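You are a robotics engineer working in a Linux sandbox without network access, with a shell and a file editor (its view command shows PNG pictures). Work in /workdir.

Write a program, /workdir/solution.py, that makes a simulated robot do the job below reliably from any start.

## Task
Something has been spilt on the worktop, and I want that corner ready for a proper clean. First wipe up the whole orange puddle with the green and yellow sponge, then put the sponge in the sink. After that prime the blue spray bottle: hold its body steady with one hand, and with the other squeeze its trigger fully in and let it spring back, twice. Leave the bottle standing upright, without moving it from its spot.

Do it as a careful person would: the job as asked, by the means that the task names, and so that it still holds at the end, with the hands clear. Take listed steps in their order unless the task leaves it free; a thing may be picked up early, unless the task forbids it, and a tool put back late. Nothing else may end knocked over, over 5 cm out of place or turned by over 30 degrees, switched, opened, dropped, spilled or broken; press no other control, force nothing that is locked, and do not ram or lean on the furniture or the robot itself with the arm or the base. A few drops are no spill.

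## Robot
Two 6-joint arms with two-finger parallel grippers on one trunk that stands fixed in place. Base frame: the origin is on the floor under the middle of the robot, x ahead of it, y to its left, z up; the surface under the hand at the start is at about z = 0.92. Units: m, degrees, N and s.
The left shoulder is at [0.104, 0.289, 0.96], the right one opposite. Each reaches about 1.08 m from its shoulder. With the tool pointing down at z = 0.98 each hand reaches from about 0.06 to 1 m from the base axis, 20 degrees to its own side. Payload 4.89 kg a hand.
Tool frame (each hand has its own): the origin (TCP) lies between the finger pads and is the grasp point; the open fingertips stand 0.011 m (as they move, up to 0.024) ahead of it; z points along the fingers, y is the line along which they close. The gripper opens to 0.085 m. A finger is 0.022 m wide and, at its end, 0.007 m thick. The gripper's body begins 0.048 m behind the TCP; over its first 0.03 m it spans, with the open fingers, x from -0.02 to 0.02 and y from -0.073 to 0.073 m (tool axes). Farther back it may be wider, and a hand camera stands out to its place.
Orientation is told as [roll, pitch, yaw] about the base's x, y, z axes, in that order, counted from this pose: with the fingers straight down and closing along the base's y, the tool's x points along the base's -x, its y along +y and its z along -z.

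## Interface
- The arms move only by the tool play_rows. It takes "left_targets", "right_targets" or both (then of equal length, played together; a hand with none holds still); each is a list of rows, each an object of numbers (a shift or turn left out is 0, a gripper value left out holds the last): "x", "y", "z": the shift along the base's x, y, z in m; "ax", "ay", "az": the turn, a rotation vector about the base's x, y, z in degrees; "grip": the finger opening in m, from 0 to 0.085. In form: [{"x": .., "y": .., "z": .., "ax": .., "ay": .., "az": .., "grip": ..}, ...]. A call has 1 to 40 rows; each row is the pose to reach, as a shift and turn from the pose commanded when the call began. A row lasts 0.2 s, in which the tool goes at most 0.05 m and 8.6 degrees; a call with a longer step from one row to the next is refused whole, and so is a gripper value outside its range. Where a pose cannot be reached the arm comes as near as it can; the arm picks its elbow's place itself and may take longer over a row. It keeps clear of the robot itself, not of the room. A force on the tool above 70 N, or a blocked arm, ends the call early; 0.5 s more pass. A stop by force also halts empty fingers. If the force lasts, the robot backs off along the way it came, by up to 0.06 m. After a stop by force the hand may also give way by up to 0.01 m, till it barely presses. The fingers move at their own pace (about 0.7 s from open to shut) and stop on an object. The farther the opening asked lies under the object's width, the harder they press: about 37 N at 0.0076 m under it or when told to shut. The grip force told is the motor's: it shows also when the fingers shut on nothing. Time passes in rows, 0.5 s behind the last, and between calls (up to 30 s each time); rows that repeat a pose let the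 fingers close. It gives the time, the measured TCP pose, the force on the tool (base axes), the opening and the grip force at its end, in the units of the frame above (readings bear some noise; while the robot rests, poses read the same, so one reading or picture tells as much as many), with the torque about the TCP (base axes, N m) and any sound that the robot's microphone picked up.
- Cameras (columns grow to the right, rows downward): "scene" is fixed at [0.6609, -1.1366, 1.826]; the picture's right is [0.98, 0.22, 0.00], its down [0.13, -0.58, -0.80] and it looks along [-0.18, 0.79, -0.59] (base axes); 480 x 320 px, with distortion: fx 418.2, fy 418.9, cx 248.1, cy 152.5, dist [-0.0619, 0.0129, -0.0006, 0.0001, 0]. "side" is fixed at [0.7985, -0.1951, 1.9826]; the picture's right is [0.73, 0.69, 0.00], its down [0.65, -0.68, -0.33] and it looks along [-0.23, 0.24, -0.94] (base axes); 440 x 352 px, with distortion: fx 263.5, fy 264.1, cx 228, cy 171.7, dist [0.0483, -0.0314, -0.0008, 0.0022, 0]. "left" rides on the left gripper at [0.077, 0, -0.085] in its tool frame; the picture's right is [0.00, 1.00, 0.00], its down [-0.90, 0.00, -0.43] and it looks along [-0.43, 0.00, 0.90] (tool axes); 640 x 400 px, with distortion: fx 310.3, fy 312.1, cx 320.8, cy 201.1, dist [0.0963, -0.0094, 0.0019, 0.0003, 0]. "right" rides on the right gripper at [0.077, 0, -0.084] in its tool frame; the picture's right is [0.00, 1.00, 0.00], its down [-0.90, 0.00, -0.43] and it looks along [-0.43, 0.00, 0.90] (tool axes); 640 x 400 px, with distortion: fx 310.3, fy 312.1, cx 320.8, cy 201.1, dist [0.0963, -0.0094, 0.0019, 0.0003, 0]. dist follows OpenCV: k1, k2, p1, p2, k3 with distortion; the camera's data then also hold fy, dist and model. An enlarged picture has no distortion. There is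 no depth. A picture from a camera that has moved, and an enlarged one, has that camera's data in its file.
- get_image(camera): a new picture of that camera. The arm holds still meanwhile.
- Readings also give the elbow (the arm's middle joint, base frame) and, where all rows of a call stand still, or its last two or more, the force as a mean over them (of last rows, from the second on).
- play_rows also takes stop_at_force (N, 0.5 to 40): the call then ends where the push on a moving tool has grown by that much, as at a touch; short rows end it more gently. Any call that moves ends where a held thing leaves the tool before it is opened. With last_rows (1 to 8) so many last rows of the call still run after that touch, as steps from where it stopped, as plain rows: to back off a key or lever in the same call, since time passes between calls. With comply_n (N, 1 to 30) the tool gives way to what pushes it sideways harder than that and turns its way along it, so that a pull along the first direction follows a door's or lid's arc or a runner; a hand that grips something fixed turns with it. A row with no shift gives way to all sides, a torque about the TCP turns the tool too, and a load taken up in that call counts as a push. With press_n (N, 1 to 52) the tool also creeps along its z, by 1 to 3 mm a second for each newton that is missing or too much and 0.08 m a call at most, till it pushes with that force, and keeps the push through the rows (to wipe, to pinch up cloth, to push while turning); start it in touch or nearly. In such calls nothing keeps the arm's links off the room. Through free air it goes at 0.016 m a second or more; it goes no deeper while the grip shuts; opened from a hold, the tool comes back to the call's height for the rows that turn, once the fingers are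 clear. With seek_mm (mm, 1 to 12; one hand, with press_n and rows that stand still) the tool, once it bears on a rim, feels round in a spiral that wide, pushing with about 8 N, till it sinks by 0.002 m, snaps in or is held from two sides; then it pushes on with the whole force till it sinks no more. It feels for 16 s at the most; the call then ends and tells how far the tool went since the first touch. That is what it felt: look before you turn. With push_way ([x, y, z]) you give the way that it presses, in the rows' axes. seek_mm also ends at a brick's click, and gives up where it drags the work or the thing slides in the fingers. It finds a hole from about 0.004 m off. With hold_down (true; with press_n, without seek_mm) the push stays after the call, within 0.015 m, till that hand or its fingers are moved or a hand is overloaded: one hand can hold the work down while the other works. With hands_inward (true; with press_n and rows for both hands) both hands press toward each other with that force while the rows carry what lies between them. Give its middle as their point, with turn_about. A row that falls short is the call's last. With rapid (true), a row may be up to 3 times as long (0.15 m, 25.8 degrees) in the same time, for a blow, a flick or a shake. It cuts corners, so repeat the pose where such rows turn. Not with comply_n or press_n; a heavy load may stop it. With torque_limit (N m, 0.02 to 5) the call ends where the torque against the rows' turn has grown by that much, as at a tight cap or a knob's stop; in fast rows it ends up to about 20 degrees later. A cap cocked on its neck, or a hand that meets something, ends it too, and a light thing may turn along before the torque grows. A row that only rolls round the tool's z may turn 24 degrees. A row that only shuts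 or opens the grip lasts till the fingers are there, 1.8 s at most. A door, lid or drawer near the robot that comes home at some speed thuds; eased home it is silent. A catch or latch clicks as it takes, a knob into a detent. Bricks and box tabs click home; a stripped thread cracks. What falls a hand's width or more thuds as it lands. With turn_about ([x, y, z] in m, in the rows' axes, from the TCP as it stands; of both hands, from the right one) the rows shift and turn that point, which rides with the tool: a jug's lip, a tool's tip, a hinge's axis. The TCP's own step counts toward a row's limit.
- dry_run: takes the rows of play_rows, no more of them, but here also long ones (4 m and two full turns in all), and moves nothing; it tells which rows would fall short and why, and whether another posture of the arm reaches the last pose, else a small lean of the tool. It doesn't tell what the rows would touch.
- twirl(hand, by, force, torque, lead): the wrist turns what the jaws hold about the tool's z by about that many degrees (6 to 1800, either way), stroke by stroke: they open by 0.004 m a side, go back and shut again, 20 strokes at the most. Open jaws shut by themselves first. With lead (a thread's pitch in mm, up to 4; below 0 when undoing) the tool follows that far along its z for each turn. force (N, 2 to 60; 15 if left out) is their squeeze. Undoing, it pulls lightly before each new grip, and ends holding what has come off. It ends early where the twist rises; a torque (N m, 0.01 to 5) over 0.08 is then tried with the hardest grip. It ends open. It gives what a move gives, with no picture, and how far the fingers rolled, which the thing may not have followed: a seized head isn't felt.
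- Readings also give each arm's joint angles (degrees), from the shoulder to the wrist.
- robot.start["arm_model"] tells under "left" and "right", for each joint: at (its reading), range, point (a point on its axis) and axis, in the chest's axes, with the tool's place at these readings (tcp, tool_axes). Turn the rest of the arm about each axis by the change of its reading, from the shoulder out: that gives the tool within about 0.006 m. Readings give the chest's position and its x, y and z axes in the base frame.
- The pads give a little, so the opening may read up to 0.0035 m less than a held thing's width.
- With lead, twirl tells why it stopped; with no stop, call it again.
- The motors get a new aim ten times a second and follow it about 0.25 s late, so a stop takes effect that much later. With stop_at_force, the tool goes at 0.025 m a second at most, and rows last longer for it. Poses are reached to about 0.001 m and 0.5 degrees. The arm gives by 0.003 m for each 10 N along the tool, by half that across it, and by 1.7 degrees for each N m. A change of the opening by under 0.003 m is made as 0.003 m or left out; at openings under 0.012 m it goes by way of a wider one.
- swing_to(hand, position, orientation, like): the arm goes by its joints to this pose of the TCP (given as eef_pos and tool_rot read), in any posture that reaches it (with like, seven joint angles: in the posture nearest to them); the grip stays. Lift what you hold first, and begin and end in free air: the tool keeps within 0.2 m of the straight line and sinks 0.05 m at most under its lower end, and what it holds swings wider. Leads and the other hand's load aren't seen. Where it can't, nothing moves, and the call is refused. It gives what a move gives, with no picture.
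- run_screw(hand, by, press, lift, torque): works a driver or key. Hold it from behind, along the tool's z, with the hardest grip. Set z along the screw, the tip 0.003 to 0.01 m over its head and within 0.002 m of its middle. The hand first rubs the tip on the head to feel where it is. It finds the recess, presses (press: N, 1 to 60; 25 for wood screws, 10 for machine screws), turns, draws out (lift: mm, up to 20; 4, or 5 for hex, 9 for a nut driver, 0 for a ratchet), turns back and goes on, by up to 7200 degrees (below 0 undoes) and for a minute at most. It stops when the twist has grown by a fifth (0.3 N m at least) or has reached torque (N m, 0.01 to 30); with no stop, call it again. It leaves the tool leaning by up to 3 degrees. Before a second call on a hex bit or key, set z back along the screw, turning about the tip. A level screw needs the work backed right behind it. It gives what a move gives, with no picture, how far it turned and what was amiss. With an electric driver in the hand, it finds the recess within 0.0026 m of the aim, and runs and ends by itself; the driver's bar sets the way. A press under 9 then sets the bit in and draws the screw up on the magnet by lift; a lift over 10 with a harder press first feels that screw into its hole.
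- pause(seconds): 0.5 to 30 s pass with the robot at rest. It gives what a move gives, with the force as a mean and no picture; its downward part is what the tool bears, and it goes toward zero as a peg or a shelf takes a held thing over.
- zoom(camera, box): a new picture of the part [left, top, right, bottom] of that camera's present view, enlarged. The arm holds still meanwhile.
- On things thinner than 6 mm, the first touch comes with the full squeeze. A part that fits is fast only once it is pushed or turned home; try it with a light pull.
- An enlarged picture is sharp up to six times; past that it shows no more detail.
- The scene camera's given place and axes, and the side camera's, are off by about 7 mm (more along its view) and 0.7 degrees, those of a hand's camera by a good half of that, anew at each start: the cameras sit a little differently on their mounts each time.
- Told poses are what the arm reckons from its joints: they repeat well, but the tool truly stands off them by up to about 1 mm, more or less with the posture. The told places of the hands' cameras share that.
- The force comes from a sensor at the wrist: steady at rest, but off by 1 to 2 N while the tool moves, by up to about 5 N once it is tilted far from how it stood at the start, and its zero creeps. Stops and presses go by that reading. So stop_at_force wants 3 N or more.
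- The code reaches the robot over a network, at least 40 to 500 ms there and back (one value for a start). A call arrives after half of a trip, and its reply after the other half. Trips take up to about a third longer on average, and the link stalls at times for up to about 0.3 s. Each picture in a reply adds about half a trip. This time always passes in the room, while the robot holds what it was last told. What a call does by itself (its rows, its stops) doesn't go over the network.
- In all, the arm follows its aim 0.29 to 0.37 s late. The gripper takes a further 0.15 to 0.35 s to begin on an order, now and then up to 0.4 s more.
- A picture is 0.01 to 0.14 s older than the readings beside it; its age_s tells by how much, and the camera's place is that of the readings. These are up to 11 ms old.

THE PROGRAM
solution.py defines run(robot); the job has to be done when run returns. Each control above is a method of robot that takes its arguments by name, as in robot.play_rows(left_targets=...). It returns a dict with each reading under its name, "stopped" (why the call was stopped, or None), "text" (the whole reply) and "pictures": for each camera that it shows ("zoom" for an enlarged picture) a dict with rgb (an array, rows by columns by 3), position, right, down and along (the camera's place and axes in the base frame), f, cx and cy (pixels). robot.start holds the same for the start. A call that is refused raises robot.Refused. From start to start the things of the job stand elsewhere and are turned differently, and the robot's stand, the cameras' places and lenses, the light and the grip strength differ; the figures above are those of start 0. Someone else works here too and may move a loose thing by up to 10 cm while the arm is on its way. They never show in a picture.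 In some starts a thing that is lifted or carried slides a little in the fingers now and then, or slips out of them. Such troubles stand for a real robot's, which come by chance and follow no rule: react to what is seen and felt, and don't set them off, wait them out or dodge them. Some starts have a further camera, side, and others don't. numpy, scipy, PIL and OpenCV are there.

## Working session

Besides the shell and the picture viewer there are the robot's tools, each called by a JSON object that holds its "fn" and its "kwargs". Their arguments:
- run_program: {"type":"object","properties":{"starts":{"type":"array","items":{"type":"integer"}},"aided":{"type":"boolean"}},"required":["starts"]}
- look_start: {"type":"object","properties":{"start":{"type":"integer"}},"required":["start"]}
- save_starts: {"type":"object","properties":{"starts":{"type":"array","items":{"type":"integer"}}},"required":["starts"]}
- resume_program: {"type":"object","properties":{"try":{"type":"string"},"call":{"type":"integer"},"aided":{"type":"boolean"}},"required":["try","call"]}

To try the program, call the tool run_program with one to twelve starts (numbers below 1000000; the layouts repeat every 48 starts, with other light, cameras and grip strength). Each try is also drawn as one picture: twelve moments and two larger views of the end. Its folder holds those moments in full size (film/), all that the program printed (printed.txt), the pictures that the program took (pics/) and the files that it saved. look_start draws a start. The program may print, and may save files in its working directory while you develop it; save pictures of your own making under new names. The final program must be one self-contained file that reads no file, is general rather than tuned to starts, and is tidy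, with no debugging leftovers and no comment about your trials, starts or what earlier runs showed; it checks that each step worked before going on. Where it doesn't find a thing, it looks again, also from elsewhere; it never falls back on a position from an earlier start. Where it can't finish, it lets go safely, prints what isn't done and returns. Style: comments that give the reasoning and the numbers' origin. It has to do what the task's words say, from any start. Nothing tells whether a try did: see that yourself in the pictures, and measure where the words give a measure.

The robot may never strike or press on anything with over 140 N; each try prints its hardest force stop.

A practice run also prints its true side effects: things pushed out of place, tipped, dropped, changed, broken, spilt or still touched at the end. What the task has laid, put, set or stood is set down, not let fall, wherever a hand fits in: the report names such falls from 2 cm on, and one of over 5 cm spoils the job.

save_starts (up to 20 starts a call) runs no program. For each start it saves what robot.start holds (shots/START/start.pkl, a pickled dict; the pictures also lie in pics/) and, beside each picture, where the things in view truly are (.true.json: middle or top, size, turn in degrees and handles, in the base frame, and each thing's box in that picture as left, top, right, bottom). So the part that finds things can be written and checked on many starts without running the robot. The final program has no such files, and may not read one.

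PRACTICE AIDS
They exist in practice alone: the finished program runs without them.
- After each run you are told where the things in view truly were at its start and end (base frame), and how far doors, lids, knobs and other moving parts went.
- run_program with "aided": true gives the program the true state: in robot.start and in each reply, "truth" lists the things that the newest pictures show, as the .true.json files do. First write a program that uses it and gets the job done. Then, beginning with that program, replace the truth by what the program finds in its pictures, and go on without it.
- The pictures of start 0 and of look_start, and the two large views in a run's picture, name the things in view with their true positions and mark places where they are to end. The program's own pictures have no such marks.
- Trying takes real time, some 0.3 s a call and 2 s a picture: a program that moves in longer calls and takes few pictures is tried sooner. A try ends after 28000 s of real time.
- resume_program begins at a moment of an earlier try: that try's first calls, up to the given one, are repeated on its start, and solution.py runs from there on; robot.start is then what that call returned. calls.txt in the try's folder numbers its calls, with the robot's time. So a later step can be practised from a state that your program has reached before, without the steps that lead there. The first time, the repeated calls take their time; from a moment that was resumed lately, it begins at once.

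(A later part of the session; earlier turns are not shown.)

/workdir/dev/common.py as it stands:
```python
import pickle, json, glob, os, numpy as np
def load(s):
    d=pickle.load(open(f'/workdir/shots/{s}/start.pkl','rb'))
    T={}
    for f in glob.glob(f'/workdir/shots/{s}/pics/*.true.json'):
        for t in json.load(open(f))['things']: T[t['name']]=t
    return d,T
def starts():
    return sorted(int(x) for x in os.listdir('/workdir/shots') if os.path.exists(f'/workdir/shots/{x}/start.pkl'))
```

View /workdir/dev/scene_0.png

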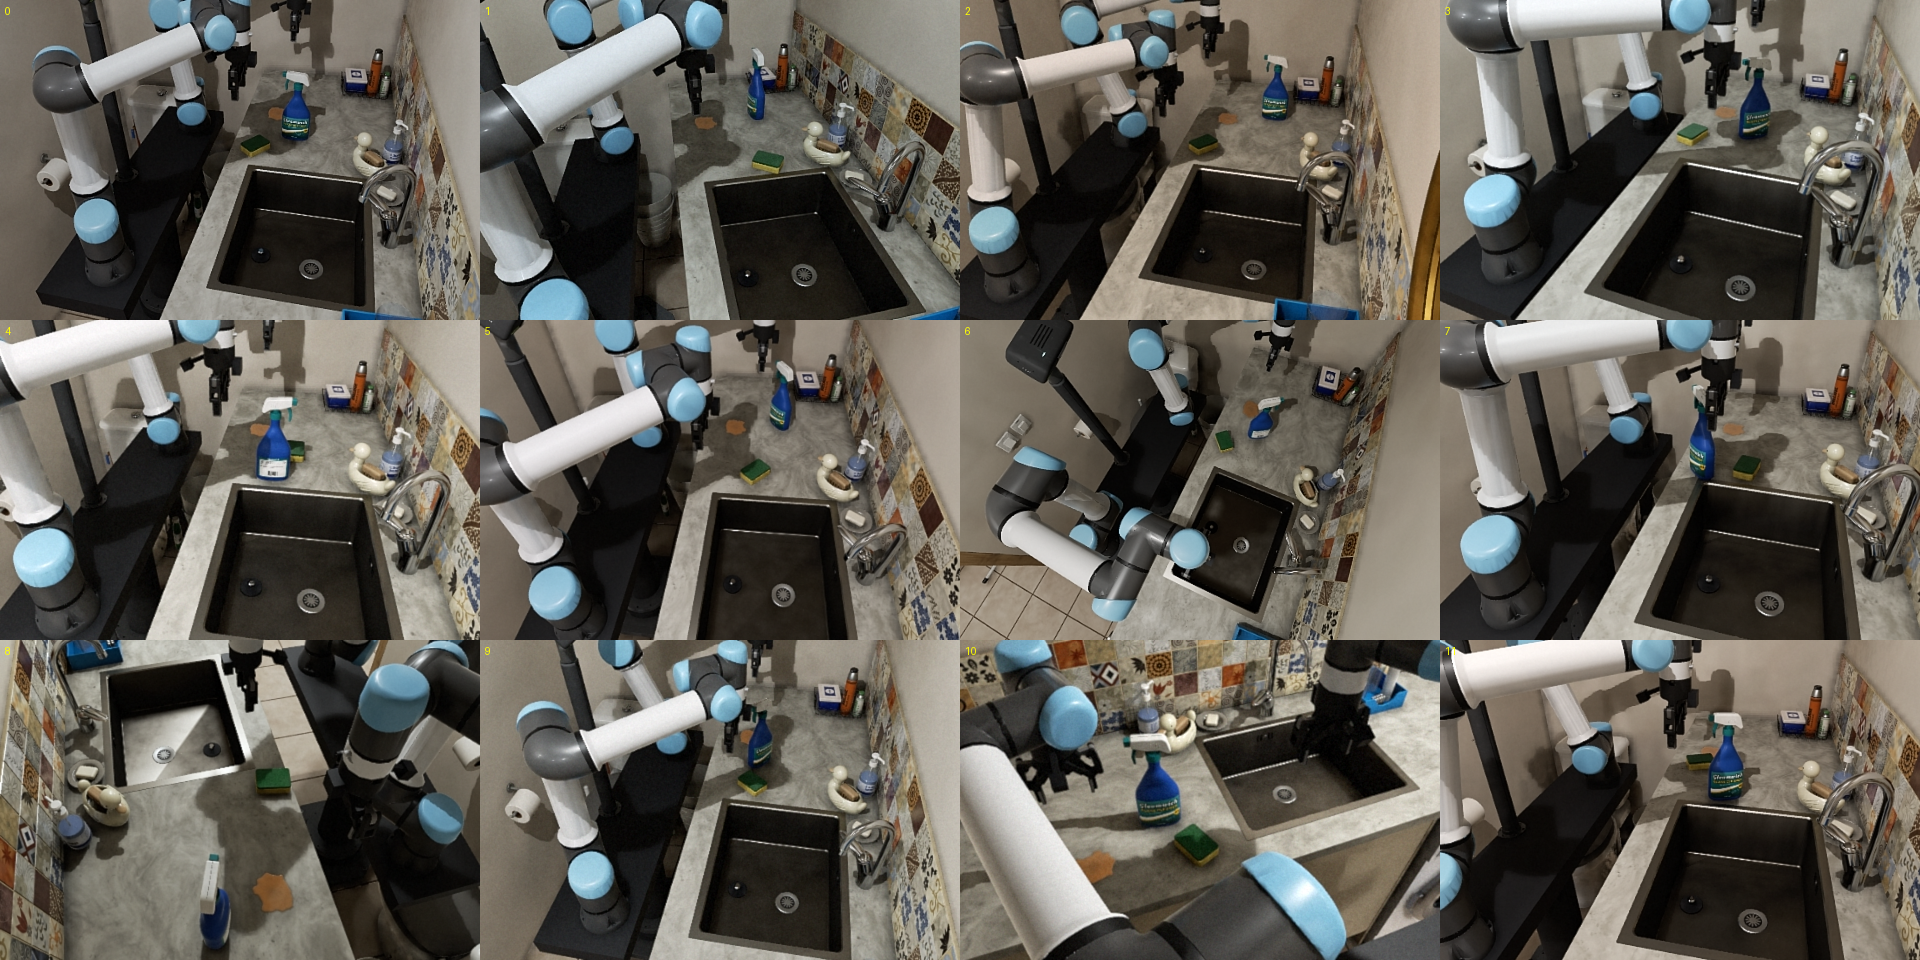

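View /workdir/dev/scene_1.png

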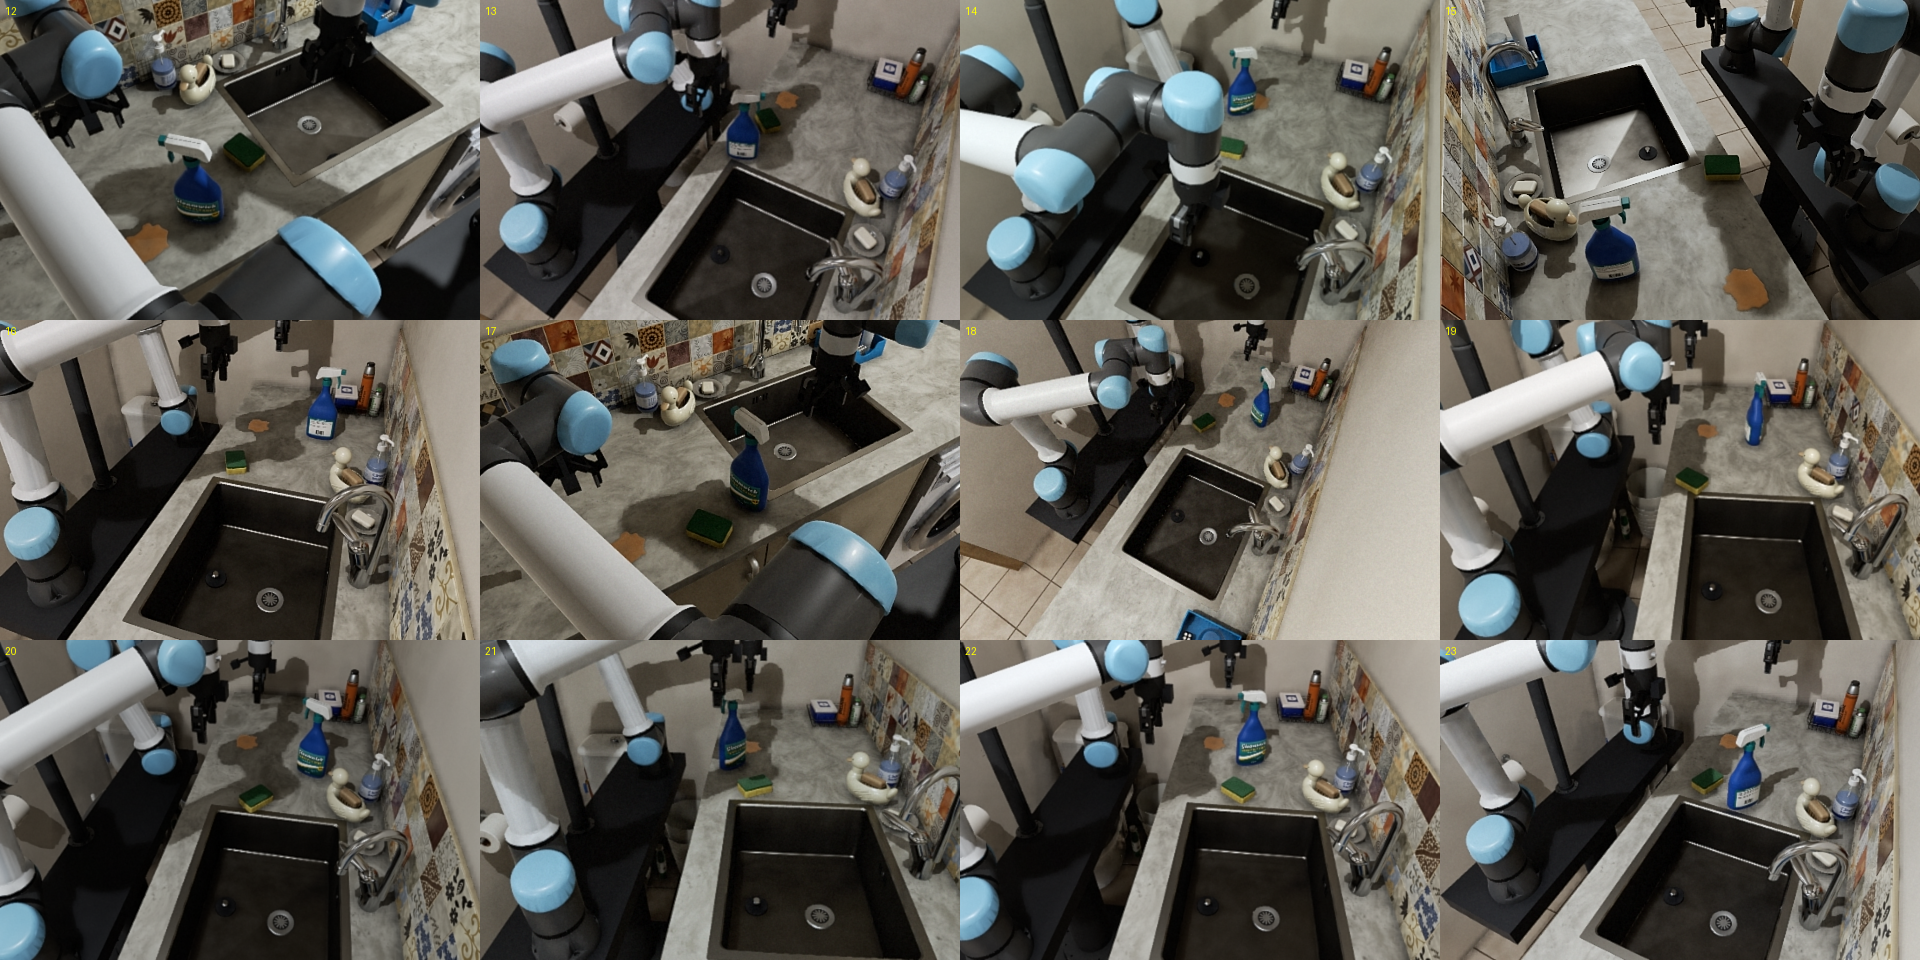

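```bash
cd /workdir/dev && python3 -c "
from common import *
from PIL import Image, ImageDraw
S=starts()
for cam in ['left','right']:
  for k in range(0,len(S),24):
    im=Image.new('RGB',(320*6,200*4))
    for i,s in enumerate(S[k:k+24]):
        d,T=load(s)
        p=Image.fromarray(d['pictures'][cam]['rgb']).resize((320,200),Image.LANCZOS); ImageDraw.Draw(p).text((5,5),str(s),fill=(255,255,0))
        im.paste(p,(320*(i%6),200*(i//6)))
    im.save(f'{cam}_{k//24}.png')
for s in S:
    d,T=load(s); print(s,[(c,np.round(p['position'],2).tolist(),p['rgb'].shape[:2],p['f']) for c,p in d['pictures'].items() if c in('scene','side')], d['pictures']['left']['f'], d['pictures']['left']['rgb'].shape)
"
```

```text
0 [('scene', [0.66, -1.14, 1.83], (320, 480), 418.2), ('side', [0.8, -0.2, 1.98], (352, 440), 263.5)] 310.3 (400, 640, 3)
1 [('scene', [0.34, -0.83, 1.63], (320, 480), 346.8), ('side', [0.22, 0.21, 2.0], (352, 440), 406.8)] 310.3 (400, 640, 3)
2 [('scene', [0.8, -1.08, 1.73], (320, 480), 418.2), ('side', [0.47, 0.25, 2.05], (352, 440), 396.3)] 310.3 (400, 640, 3)
3 [('scene', [0.71, -0.9, 1.51], (320, 480), 367.8), ('side', [0.56, -0.11, 2.04], (352, 440), 275.5)] 310.3 (400, 640, 3)
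4 [('scene', [0.56, -0.88, 1.58], (320, 480), 361.6), ('side', [0.74, -0.26, 1.97], (352, 440), 273.8)] 310.3 (400, 640, 3)
5 [('scene', [0.54, -0.71, 1.78], (320, 480), 327.6), ('side', [0.24, -0.49, 2.29], (352, 440), 460.7)] 310.3 (400, 640, 3)
6 [('scene', [0.56, -0.29, 1.98], (320, 480), 244.4), ('side', [0.15, 0.28, 1.98], (352, 440), 444.2)] 310.3 (400, 640, 3)
7 [('scene', [0.62, -0.86, 1.54], (320, 480), 364.7), ('side', [0.55, 0.1, 2.03], (352, 440), 386.2)] 310.3 (400, 640, 3)
8 [('scene', [0.65, 0.76, 1.84], (320, 480), 396.9), ('side', [0.77, -0.15, 2.01], (352, 440), 261.6)] 310.3 (400, 640, 3)
9 [('scene', [0.54, -1.01, 1.97], (320, 480), 418.2), ('side', [0.76, -0.09, 1.97], (352, 440), 306.6)] 310.3 (400, 640, 3)
10 [('scene', [-0.1, 0.36, 1.73], (320, 480), 418.2)] 310.3 (400, 640, 3)
11 [('scene', [0.67, -0.82, 1.52], (320, 480), 369.4), ('side', [0.64, -0.25, 1.97], (352, 440), 275.0)] 310.3 (400, 640, 3)
12 [('scene', [0.0, 0.38, 1.78], (320, 480), 418.2), ('side', [0.73, -0.08, 1.99], (352, 440), 301.3)] 310.3 (400, 640, 3)
13 [('scene', [0.75, -0.52, 1.81], (320, 480), 339.9), ('side', [0.71, 0.65, 1.81], (352, 440), 458.1)] 310.3 (400, 640, 3)
14 [('scene', [0.67, -0.58, 1.78], (320, 480), 344.6), ('side', [0.38, 0.02, 2.05], (352, 440), 435.1)] 310.3 (400, 640, 3)
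15 [('scene', [0.75, 0.74, 1.75], (320, 480), 385.8), ('side', [0.47, -0.07, 2.04], (352, 440), 321.4)] 310.3 (400, 640, 3)
16 [('scene', [0.72, -0.82, 1.6], (320, 480), 349.8), ('side', [0.67, -0.02, 2.0], (352, 440), 399.8)] 310.3 (400, 640, 3)
17 [('scene', [-0.06, 0.44, 1.76], (320, 480), 418.2), ('side', [0.86, -0.25, 1.97], (352, 440), 262.1)] 310.3 (400, 640, 3)
18 [('scene', [0.81, -0.55, 1.85], (320, 480), 252.0), ('side', [0.42, -0.11, 2.06], (352, 440), 392.4)] 310.3 (400, 640, 3)
19 [('scene', [0.52, -0.78, 1.67], (320, 480), 348.4), ('side', [0.38, 0.04, 2.02], (352, 440), 397.1)] 310.3 (400, 640, 3)
20 [('scene', [0.61, -0.66, 1.71], (320, 480), 349.3), ('side', [0.5, -0.09, 2.01], (352, 440), 328.6)] 310.3 (400, 640, 3)
21 [('scene', [0.47, -0.92, 1.55], (320, 480), 369.4), ('side', [0.69, -0.2, 2.0], (352, 440), 282.8)] 310.3 (400, 640, 3)
22 [('scene', [0.61, -0.78, 1.65], (320, 480), 354.7), ('side', [0.72, -0.26, 1.97], (352, 440), 281.3)] 310.3 (400, 640, 3)
23 [('scene', [0.79, -0.74, 1.69], (320, 480), 350.2), ('side', [0.34, 0.27, 1.99], (352, 440), 352.8)] 310.3 (400, 640, 3)
24 [('scene', [0.84, -1.51, 1.95], (320, 480), 418.2), ('side', [0.84, -0.3, 1.94], (352, 440), 270.0)] 310.3 (400, 640, 3)
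25 [('scene', [0.81, -0.62, 1.77], (320, 480), 345.3), ('side', [0.49, -0.07, 2.05], (352, 440), 346.4)] 310.3 (400, 640, 3)
26 [('scene', [0.42, -0.89, 1.58], (320, 480), 409.7), ('side', [0.18, 0.15, 2.03], (352, 440), 478.0)] 310.3 (400, 640, 3)
27 [('scene', [0.72, -0.99, 1.9], (320, 480), 418.2), ('side', [0.53, -0.25, 2.0], (352, 440), 320.5)] 310.3 (400, 640, 3)
28 [('scene', [0.82, -0.54, 1.77], (320, 480), 336.2), ('side', [0.22, 0.49, 2.27], (352, 440), 478.0)] 310.3 (400, 640, 3)
29 [('scene', [0.7, -0.79, 1.7], (320, 480), 349.5), ('side', [0.52, -0.19, 2.05], (352, 440), 276.7)] 310.3 (400, 640, 3)
30 [('scene', [0.68, -0.66, 1.71], (320, 480), 347.9), ('side', [0.78, -0.0, 1.99], (352, 440), 335.1)] 310.3 (400, 640, 3)
31 [('scene', [0.84, -0.52, 1.84], (320, 480), 246.2), ('side', [0.29, -0.42, 2.31], (352, 440), 462.7)] 310.3 (400, 640, 3)
32 [('scene', [0.45, -1.21, 1.67], (320, 480), 418.2), ('side', [0.67, -0.02, 2.02], (352, 440), 309.9)] 310.3 (400, 640, 3)
33 [('scene', [0.74, -1.08, 1.72], (320, 480), 418.2), ('side', [0.55, -0.02, 2.04], (352, 440), 298.4)] 310.3 (400, 640, 3)
34 [('scene', [0.72, -0.53, 1.84], (320, 480), 244.4), ('side', [0.12, -0.01, 2.0], (352, 440), 414.1)] 310.3 (400, 640, 3)
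35 [('scene', [0.54, -0.87, 1.55], (320, 480), 373.8), ('side', [0.65, -0.34, 1.96], (352, 440), 283.4)] 310.3 (400, 640, 3)
36 [('scene', [0.8, -0.26, 1.94], (320, 480), 259.0), ('side', [0.22, -0.02, 1.99], (352, 440), 407.7)] 310.3 (400, 640, 3)
37 [('scene', [0.68, -0.76, 1.66], (320, 480), 352.2), ('side', [0.54, -0.42, 2.32], (352, 440), 395.0)] 310.3 (400, 640, 3)
38 [('scene', [0.69, -1.15, 1.7], (320, 480), 418.2), ('side', [0.64, -0.19, 2.01], (352, 440), 290.3)] 310.3 (400, 640, 3)
40 [('scene', [0.78, -0.57, 1.77], (320, 480), 345.0), ('side', [0.38, -0.08, 2.04], (352, 440), 410.4)] 310.3 (400, 640, 3)
41 [('scene', [0.43, -0.91, 1.51], (320, 480), 380.6), ('side', [0.81, -0.3, 2.32], (352, 440), 381.1)] 310.3 (400, 640, 3)
42 [('scene', [0.81, -0.88, 2.01], (320, 480), 418.2), ('side', [0.77, -0.25, 1.98], (352, 440), 286.2)] 310.3 (400, 640, 3)
43 [('scene', [0.75, -1.44, 1.95], (320, 480), 418.2), ('side', [0.26, 0.19, 2.04], (352, 440), 357.9)] 310.3 (400, 640, 3)
44 [('scene', [0.23, -1.33, 2.16], (320, 480), 418.2), ('side', [0.69, -0.3, 1.97], (352, 440), 290.4)] 310.3 (400, 640, 3)
45 [('scene', [0.6, -1.05, 1.86], (320, 480), 418.2), ('side', [0.71, -0.09, 2.01], (352, 440), 246.1)] 310.3 (400, 640, 3)
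46 [('scene', [0.61, -0.81, 1.54], (320, 480), 363.7), ('side', [0.65, -0.05, 2.01], (352, 440), 288.5)] 310.3 (400, 640, 3)
47 [('scene', [-0.05, 0.44, 1.87], (320, 480), 418.2), ('side', [0.67, -1.24, 1.39], (352, 440), 478.0)] 310.3 (400, 640, 3)
```

View /workdir/dev/left_0.png

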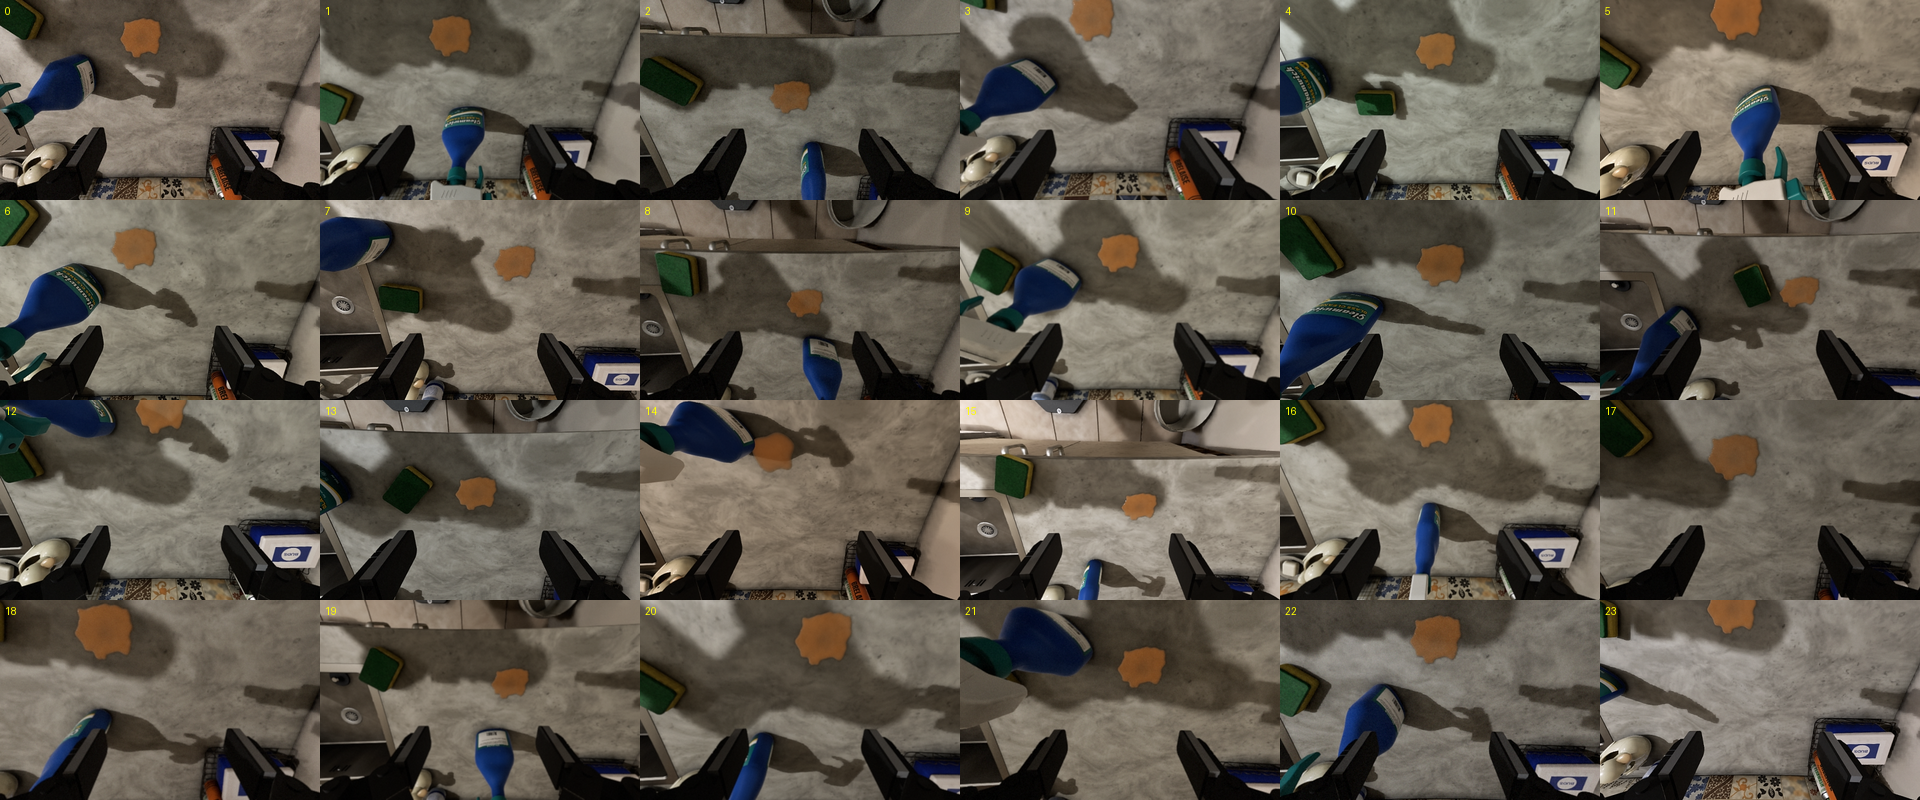

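View /workdir/dev/left_1.png

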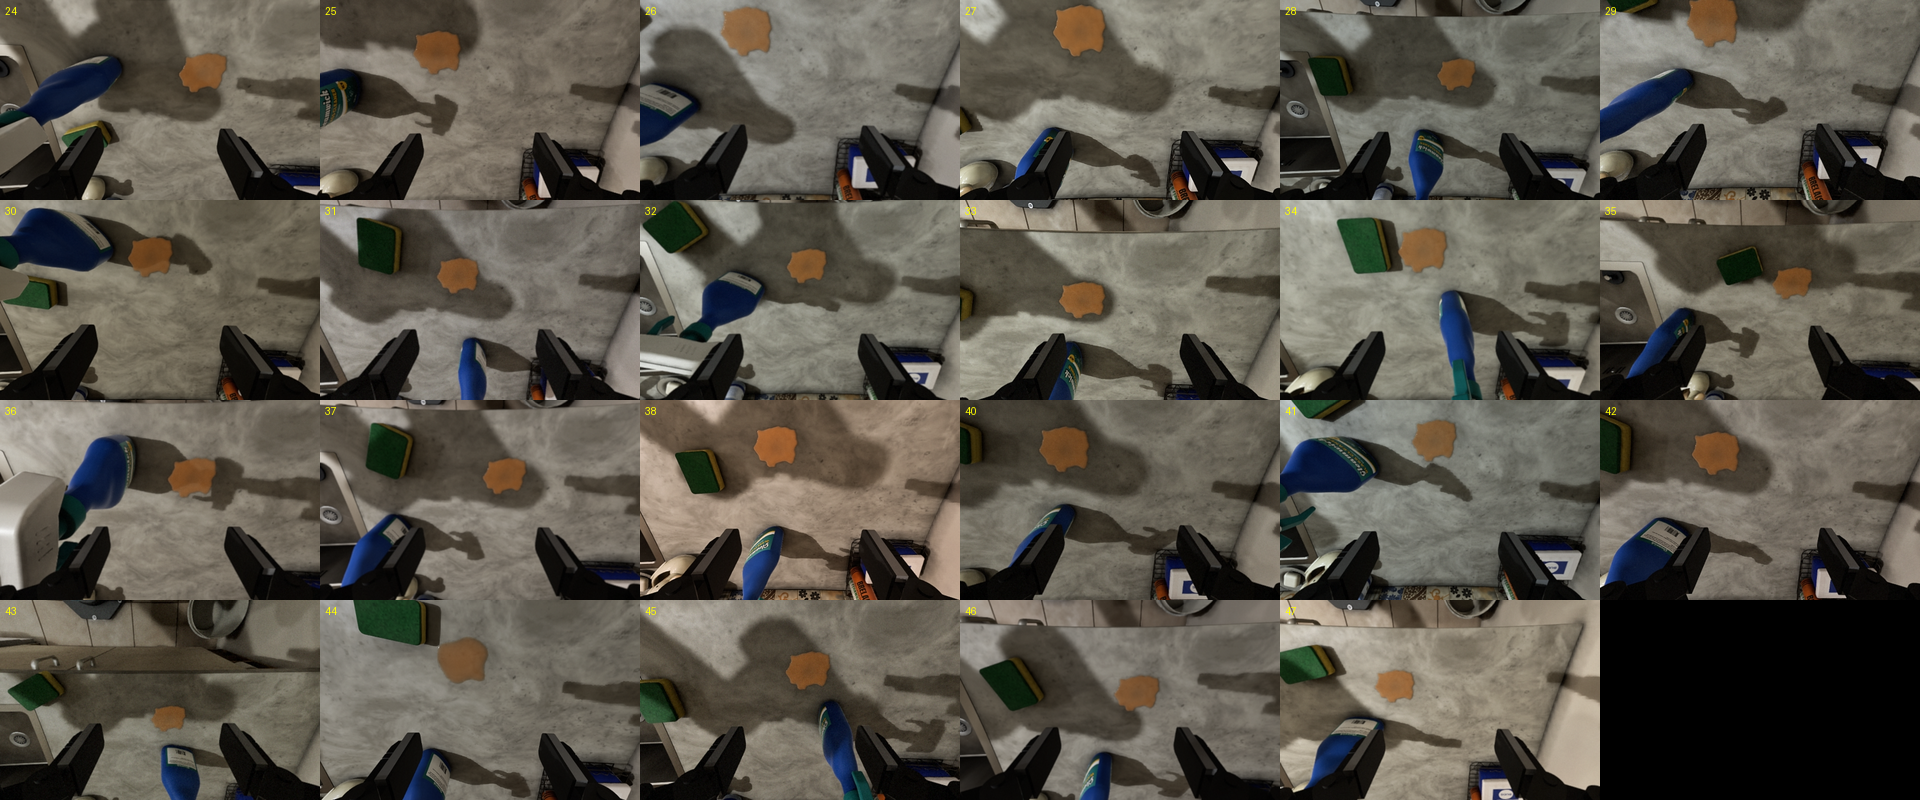

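```bash
cd /workdir/dev && cat >> common.py <<'E'
import cv2
def project(p,P):
    P=np.asarray(P,float).reshape(-1,3)-p['position']
    x=P@p['right'];y=P@p['down'];z=P@p['along']
    x=x/z;y=y/z
    d=p.get('dist')
    if d is not None:
        k1,k2,p1,p2,k3=d; r2=x*x+y*y; g=1+k1*r2+k2*r2*r2+k3*r2**3
        x,y=x*g+2*p1*x*y+p2*(r2+2*x*x), y*g+p1*(r2+2*y*y)+2*p2*x*y
    return np.c_[p['f']*x+p['cx'],p.get('fy',p['f'])*y+p['cy']],z
def ortho(p,x0,x1,y0,y1,z,res):
    xs=np.arange(x1,x0,-res); ys=np.arange(y1,y0,-res)
    X,Y=np.meshgrid(xs,ys,indexing='ij')
    uv,d=project(p,np.c_[X.ravel(),Y.ravel(),np.full(X.size,z)])
    uv[d<0.02]=-10
    uv=uv.reshape(X.shape+(2,)).astype(np.float32)
    return cv2.remap(p['rgb'],uv[...,0],uv[...,1],cv2.INTER_LINEAR),xs,ys
E
python3 -c "
from common import *
from PIL import Image, ImageDraw
S=starts()
res=0.001
# room frame: as start 0 
acc=[]
for s in S:
    d,T=load(s); o=np.array(T['sink']['top'][:2])-[0.614,-0.253]
    for c in ['left','right']:
        im,xs,ys=ortho(d['pictures'][c],0.2+o[0],1.0+o[0],-0.6+o[1],0.85+o[1],0.92,res)
        acc.append(im[:800,:1450])
A=np.stack(acc)
out=np.zeros(A.shape[1:],np.uint8)
for r in range(0,800,50):
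    B=A[:,r:r+50].astype(np.float32); B[B.sum(-1)==0]=np.nan
    out[r:r+50]=np.nan_to_num(np.nanpercentile(B,65,axis=0))
im=Image.fromarray(out); D=ImageDraw.Draw(im)
def px(x,y): return ((0.85-y)/res,(1.0-x)/res)
for x in np.arange(0.2,1.01,0.1): D.line([px(x,0.85),px(x,0.83)],fill='yellow'); D.text(px(x,0.83),'%.1f'%x,fill='yellow')
for y in np.arange(-0.6,0.85,0.1): D.line([px(0.2,y),px(0.22,y)],fill='yellow'); D.text(px(0.235,y),'%.1f'%y,fill='yellow')
for s in S:
    d,T=load(s); o=np.array(T['sink']['top'][:2])-[0.614,-0.253]
    b=np.array(T['glass cleaner spray']['centre'][:2])-o
    t=np.array(T['glass cleaner spray trigger']['handles'][0][:2])-o
    D.line([px(*b),px(*t)],fill='red',width=2); u=px(*b); D.ellipse([u[0]-4,u[1]-4,u[0]+4,u[1]+4],fill='blue'); D.text((u[0]+5,u[1]),str(s),fill='blue')
    c=np.array(T['sponge']['centre'][:2])-o; u=px(*c); D.ellipse([u[0]-3,u[1]-3,u[0]+3,u[1]+3],fill='green'); D.text((u[0]+5,u[1]),str(s),fill='green')
im.save('room.png')
" 2>/dev/null
```

```text
(no output)
```

View /workdir/dev/room.png

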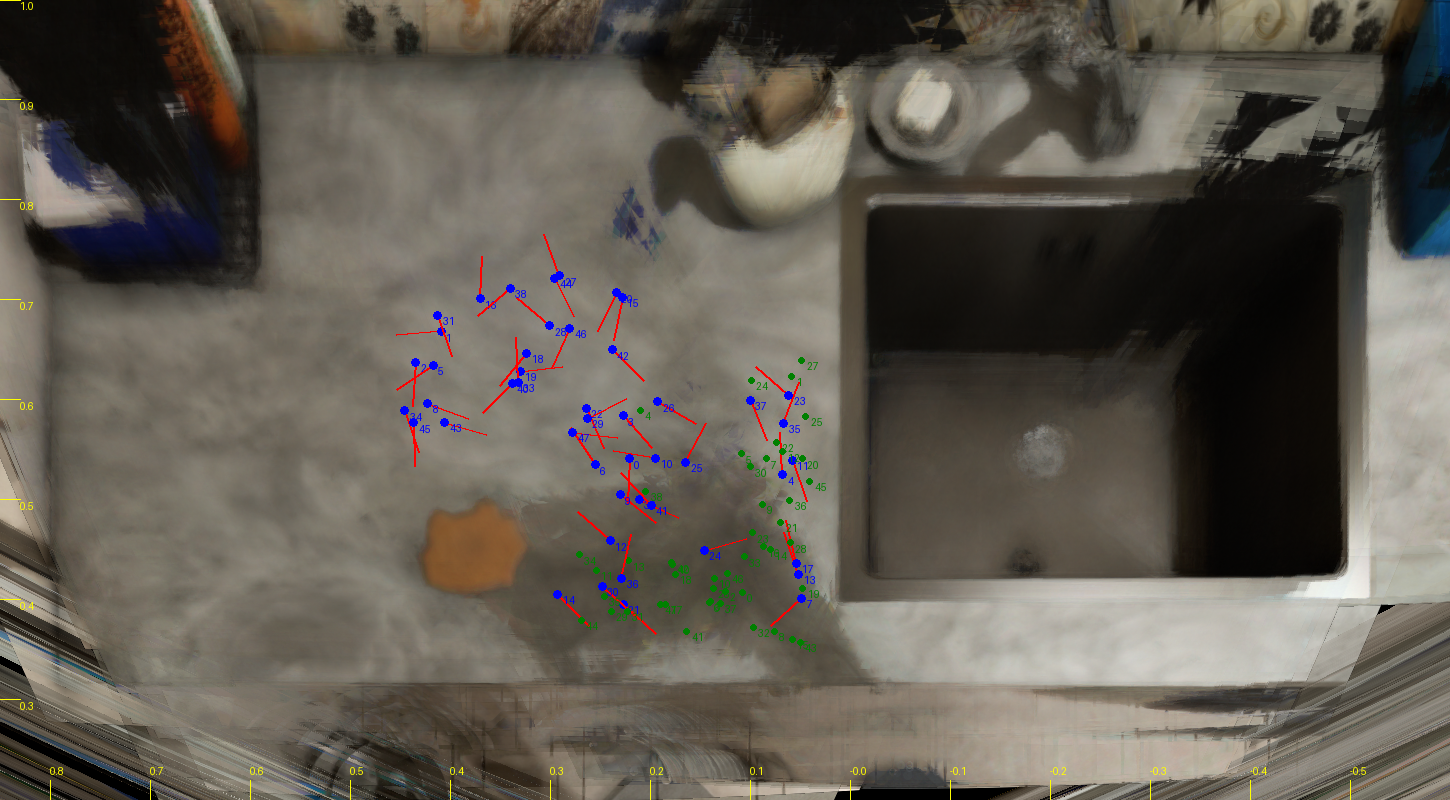

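```bash
cd /workdir && cat > solution.py <<'E'
import numpy as np, pickle
from scipy.spatial.transform import Rotation as Rot
R0=np.diag([-1.,1,-1])
def pose(r,h):
    return np.array(r[h+'_eef_pos']), Rot.from_euler('xyz',r[h+'_tool_rot'],degrees=True).as_matrix()@R0
def aim(az,tilt,flip=False):
    a,t=np.radians([az,tilt])
    z=np.array([np.cos(a)*np.cos(t),np.sin(a)*np.cos(t),-np.sin(t)])
    y=np.array([-np.sin(a),np.cos(a),0])
    if flip:y=-y
    return np.c_[np.cross(y,z),y,z]
def run(robot):
    st={'r':robot.start}; shots={}
    def go(h,p,R,grip=None):
        p0,Ra=pose(st['r'],h); d=np.array(p)-p0; w=Rot.from_matrix(R@Ra.T).as_rotvec(degrees=True)
        n=int(max(np.linalg.norm(d)/0.04,np.linalg.norm(w)/7,1))+1
        rows=[dict(zip(['x','y','z','ax','ay','az'],map(float,np.r_[d,w]*(i+1)/n))) for i in range(n)]
        if grip is not None:
            for r in rows:r['grip']=grip
        st['r']=robot.play_rows(**{h+'_targets':rows+rows[-1:]})
        print(h,p,st['r']['stopped'],st['r'][h+'_eef_pos'],st['r'][h+'_joint angles'],list(st['r']['pictures']))
    def shot(c,name):
        r=robot.get_image(camera=c); shots[name]=dict(r['pictures'][c]); shots[name]['reading']={k:v for k,v in r.items() if k not in('pictures',)}
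    def zoom(c,box,name):
        r=robot.zoom(camera=c,box=box); shots[name]=dict(r['pictures']['zoom']); print({k:(v.shape if k=='rgb' else v) for k,v in shots[name].items()})
    B=np.array([0.541,0.221])
    go('left',[0.45,0.5,1.35],R0)
    print(st['r']['text'])
    go('right',[0.45,-0.1,1.3],R0)
    go('right',[0.545,-0.03,1.10],aim(87,25.5))
    shot('right','side_far')
    go('right',[0.535,0.11,1.16],aim(87,25.5))
    shot('right','side_head')
    zoom('right',[160,80,480,280],'side_head_zoom')
    go('right',[0.545,0.09,1.05],aim(87,25.5))
    shot('right','side_body')
    go('right',[0.43,0.07,1.15],aim(52,30))
    shot('right','obl')
    go('right',[0.40,-0.05,1.25],aim(52,30))
    go('left',[0.38,0.3,1.3],aim(-3,60))
    go('left',[0.40,0.228,1.17],aim(-3,35))
    shot('left','front_head')
    go('left',[0.39,0.228,1.07],aim(-3,35))
    shot('left','front_body')
    go('right',[0.36,-0.05,1.15],aim(87,25.5))
    shot('right','gripper1')
    go('left',[0.38,0.228,1.35],aim(0,90))
    go('right',[0.36,-0.08,1.42],aim(90,25.5))
    shot('right','gripper2')
    go('left',[0.38,0.228,1.35],aim(-90,90))
    shot('right','gripper3')
    go('left',[0.38,0.228,1.35],aim(-90,90),0.0)
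    shot('right','gripper4')
    go('left',[0.6,0.221,1.26],aim(0,90),0.085)
    shot('left','top')
    go('left',[0.56,0.221,1.26],aim(0,115.5),0.085)
    shot('left','top2')
    pickle.dump(shots,open('shots0.pkl','wb'))
    print(robot.dry_run(left_targets=[{'x':1.0}])['text'])
    print(st['r']['text'])
E
```

```text
(no output)
```

{"fn": "run_program", "kwargs": {"starts": [0], "aided": true}}

```text
start 0: the program ran to its end; ended at 39 s after 31 calls; force stops 0; side effects: sponge was laid on the spill, not wiped over it; picture: runs/004_start0/film.png
truly, at the start (base frame, m): sponge middle [0.408, 0.108, 0.936]; sink top [0.614, -0.253, 0.736], turned -90.0 degrees; glass cleaner spray middle [0.541, 0.221, 1.055], turned -3.0 degrees; glass cleaner spray trigger middle [0.504, 0.223, 1.145], turned to -0.0 degrees (shut 0.0, open 20.0); deodorant can button middle [0.844, 0.622, 1.134], slid to -0.0 (shut 0.0, open 0.003)
truly, at the end (base frame, m): sponge middle [0.408, 0.108, 0.936]; sink top [0.614, -0.253, 0.736], turned -90.0 degrees; glass cleaner spray middle [0.541, 0.221, 1.055], turned -3.0 degrees; glass cleaner spray trigger middle [0.504, 0.223, 1.145], turned to -0.0 degrees (shut 0.0, open 20.0); hand soap bottle pump middle [0.902, 0.123, 1.084], slid to -0.0 (shut 0.0, open 0.013); china duck middle [0.82, 0.061, 0.985], turned -50.0 degrees; nail brush middle [0.827, 0.051, 0.966], turned -50.0 degrees
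truly, parts that move: glass cleaner spray trigger turns from 0 (shut) to 20 (open) degrees: -0 at the start, -0 to -0 on the way, -0 at the end; deodorant can button slides from 0 (shut) to 3 (open) mm: -0 at the start, -0 to -0 on the way, -0 at the end; tap lever turns from 0 (shut) to 28 (open) degrees: -0 at the start, -0 to -0 on the way, -0 at the end; hand soap bottle pump slides from 0 (shut) to 13 (open) mm: -0 at the start, -0 to -0 on the way, -0 at the end; tap spout turns from 0 (shut) to -70 (open) degrees: 0 at the start, 0 to 0 on the way, 0 at the end
': array([0.5289, 0.0016, 1.1261]), 'right': array([-0.9985,  0.0543,  0.0046]), 'down': array([ 4.6e-03, -1.0e-04,  1.0e+00]), 'along': array([ 5.430e-02,  9.985e-01, -2.000e-04]), 'f': 625.4, 'cx': 321.5, 'cy': 239.8, 'age_s': 0.042, 'rgb': (397, 640, 3)}
right [0.545, 0.09, 1.05] None [0.5449, 0.09, 1.0501] [17.7, 22.7, 0.0, 108.4, 167.7, 32.4, -48.4] []
right [0.43, 0.07, 1.15] None [0.43, 0.0696, 1.1505] [33.9, -1.1, 0.0, 121.7, 179.5, 74.1, -9.5] []
right [0.4, -0.05, 1.25] None [0.3996, -0.0499, 1.2494] [17.2, -25.7, 0.0, 123.5, 152.6, 60.4, -19.4] []
left [0.38, 0.3, 1.3] None [0.38, 0.3005, 1.3003] [-6.1, -37.4, 0.0, 102.9, 95.3, 85.6, -7.9] []
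left [0.4, 0.228, 1.17] None [0.4, 0.2282, 1.1697] [16.4, -37.1, 0.0, 137.6, 154.6, 100.9, 7.8] []
left [0.39, 0.228, 1.07] None [0.3895, 0.2278, 1.0702] [17.4, -30.8, 0.0, 150.9, 174.2, 101.8, 8.4] []
right [0.36, -0.05, 1.15] None [0.3602, -0.0499, 1.1498] [3.4, -24.1, 0.0, 131.5, 120.4, 26.1, -75.3] []
left [0.38, 0.228, 1.35] None [0.3803, 0.2277, 1.3488] [9.9, -11.0, 0.0, 68.0, 57.2, 90.0, 10.1] []
right [0.36, -0.08, 1.42] None [0.3593, -0.0801, 1.4202] [-2.4, -21.6, 0.0, 84.8, 58.8, 25.7, -94.7] []
left [0.38, 0.228, 1.35] None [0.3803, 0.2278, 1.3503] [9.9, -10.7, 0.0, 67.4, 56.7, 89.8, -80.2] []
left [0.38, 0.228, 1.35] None [0.3801, 0.2281, 1.3503] [9.8, -10.8, 0.0, 67.5, 56.7, 89.8, -80.2] []
left [0.6, 0.221, 1.26] None [0.6001, 0.221, 1.2595] [6.9, 12.3, 0.0, 58.8, 70.7, 90.3, 7.0] []
left [0.56, 0.221, 1.26] None [0.5594, 0.2211, 1.2602] [5.9, 25.1, 0.0, 38.0, 37.8, 87.1, 5.3] []
left hand would fall short: row 1 (row 1: joint 3 at its end (1 is at the shoulder); short by 0.935 m and 0.0 degrees; no clear posture reaches the last pose from here)
t: 39.0
left_eef_pos: [0.5594, 0.2211, 1.2602]
left_tool_rot: [-0.4, 25.5, -0.1]
left_ft_force: [-0.5, -0.1, 0.1]
left_ft_torque: [-0.02, -0.09, -0.04]
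left_finger_gap: 0.0848
left_gripper_force: 0.1
left_joint angles: [5.9, 25.1, 0.0, 38.0, 37.8, 87.1, 5.3]
left_elbow: [0.2391, 0.3941, 1.3449]
right_eef_pos: [0.3596, -0.08, 1.4199]
right_tool_rot: [0.1, -64.4, 89.6]
right_ft_force: [0.7, 1.1, 1.1]
right_ft_torque: [-0.16, 0.04, 0.18]
right_finger_gap: 0.0852
right_gripper_force: 0.1
right_joint angles: [-2.4, -21.6, 0.0, 84.8, 58.8, 25.6, -94.8]
right_elbow: [-0.0959, -0.406, 1.3549]
left joints allow a turn about the tool's z of: [180.0, -170.0]
chest position: [-0.0003, 0.0001, 0.9598]
chest axes: [[1.0, 0.0, 0.0], [0.0, 1.0, 0.0], [0.0, 0.0, 1.0]]
```

```bash
cd /workdir && ls runs/004_start0 runs/004_start0/pics; head -30 runs/004_start0/printed.txt | cut -c1-200; head -8 runs/004_start0/calls.txt | cut -c1-250; cd dev; python3 -c "
import pickle,glob
from PIL import Image
S=pickle.load(open(glob.glob('../runs/004_start0/**/shots0.pkl',recursive=True)[0],'rb'))
def sheet(names,out):
    im=Image.new('RGB',(640*3,400*((len(names)+2)//3)))
    for i,n in enumerate(names): im.paste(Image.fromarray(S[n]['rgb']),(640*(i%3),400*(i//3)))
    im.save(out)
sheet(['side_far','side_head','side_head_zoom','side_body','obl','front_head','front_body','top','top2'],'a.png')
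sheet(['gripper1','gripper2','gripper3','gripper4'],'b.png')
"
```

```text
runs/004_start0:
calls.txt
film
film.png
pics
printed.txt
shots0.pkl
solution.py

runs/004_start0/pics:
000_left.json
000_left.png
000_right.json
000_right.png
000_scene.json
000_scene.png
000_side.json
000_side.png
005_right.json
005_right.png
007_right.json
007_right.png
008_zoom.json
008_zoom.png
010_right.json
010_right.png
013_right.json
013_right.png
018_left.json
018_left.png
020_left.json
020_left.png
022_right.json
022_right.png
026_right.json
026_right.png
029_right.json
029_right.png
031_right.json
031_right.png
034_left.json
034_left.png
036_left.json
036_left.png
left [0.45, 0.5, 1.35] None [0.4497, 0.4999, 1.3496] [-31.3, -7.6, 0.0, 65.2, 57.6, 90.0, -31.3] []
t: 1.7
left_eef_pos: [0.4497, 0.4999, 1.3496]
left_tool_rot: [0.0, -0.1, 0.0]
left_ft_force: [0.1, -0.3, -0.4]
left_ft_torque: [0.06, 0.03, 0.0]
left_finger_gap: 0.0852
left_gripper_force: 0.0
left_joint angles: [-31.3, -7.6, 0.0, 65.2, 57.6, 90.0, -31.3]
left_elbow: [0.0149, 0.385, 1.3808]
right_eef_pos: [0.3859, -0.0424, 1.2424]
right_tool_rot: [0.0, 0.0, 0.0]
right_ft_force: [0.4, 0.0, 0.0]
right_ft_torque: [-0.01, 0.05, -0.01]
right_finger_gap: 0.0852
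right_gripper_force: 0.0
right_joint angles: [33.6, 0.2, 0.0, 75.2, 75.3, 90.0, 33.7]
right_elbow: [0.0571, -0.4141, 1.385]
left joints allow a turn about the tool's z of: [140.0, -200.0]
chest position: [-0.0003, 0.0001, 0.9598]
chest axes: [[1.0, 0.0, 0.0], [0.0, 1.0, 0.0], [0.0, 0.0, 1.0]]
right [0.45, -0.1, 1.3] None [0.4498, -0.0997, 1.2994] [24.0, 3.7, 0.0, 62.6, 66.3, 90.0, 24.0] []
right [0.545, -0.03, 1.1] None [0.5456, -0.0304, 1.1011] [4.4, 7.3, 0.0, 114.0, 137.0, 26.4, -72.9] []
right [0.535, 0.11, 1.16] None [0.5343, 0.1101, 1.1594] [20.1, 15.2, 0.0, 100.5, 155.0, 33.9, -45.1] []
{'position': array([0.5289, 0.0016, 1.1261]), 'right': array([-0.9985,  0.0543,  0.0046]), 'down': array([ 4.6e-03, -1.0e-04,  1.0e+00]), 'along': array([ 5.430e-02,  9.985e-01, -2.000e-04]), 'f': 625
right [0.545, 0.09, 1.05] None [0.5449, 0.09, 1.0501] [17.7, 22.7, 0.0, 108.4, 167.7, 32.4, -48.4] []
right [0.43, 0.07, 1.15] None [0.43, 0.0696, 1.1505] [33.9, -1.1, 0.0, 121.7, 179.5, 74.1, -9.5] []
right [0.4, -0.05, 1.25] None [0.3996, -0.0499, 1.2494] [17.2, -25.7, 0.0, 123.5, 152.6, 60.4, -19.4] []
left [0.38, 0.3, 1.3] None [0.38, 0.3005, 1.3003] [-6.1, -37.4, 0.0, 102.9, 95.3, 85.6, -7.9] []
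left [0.4, 0.228, 1.17] None [0.4, 0.2282, 1.1697] [16.4, -37.1, 0.0, 137.6, 154.6, 100.9, 7.8] []
1 1.7 s play_rows
2 3.2 s play_rows
3 7.2 s play_rows
4 7.2 s get_image
5 9.0 s play_rows
6 9.1 s get_image
7 9.2 s zoom
8 10.8 s play_rows
```

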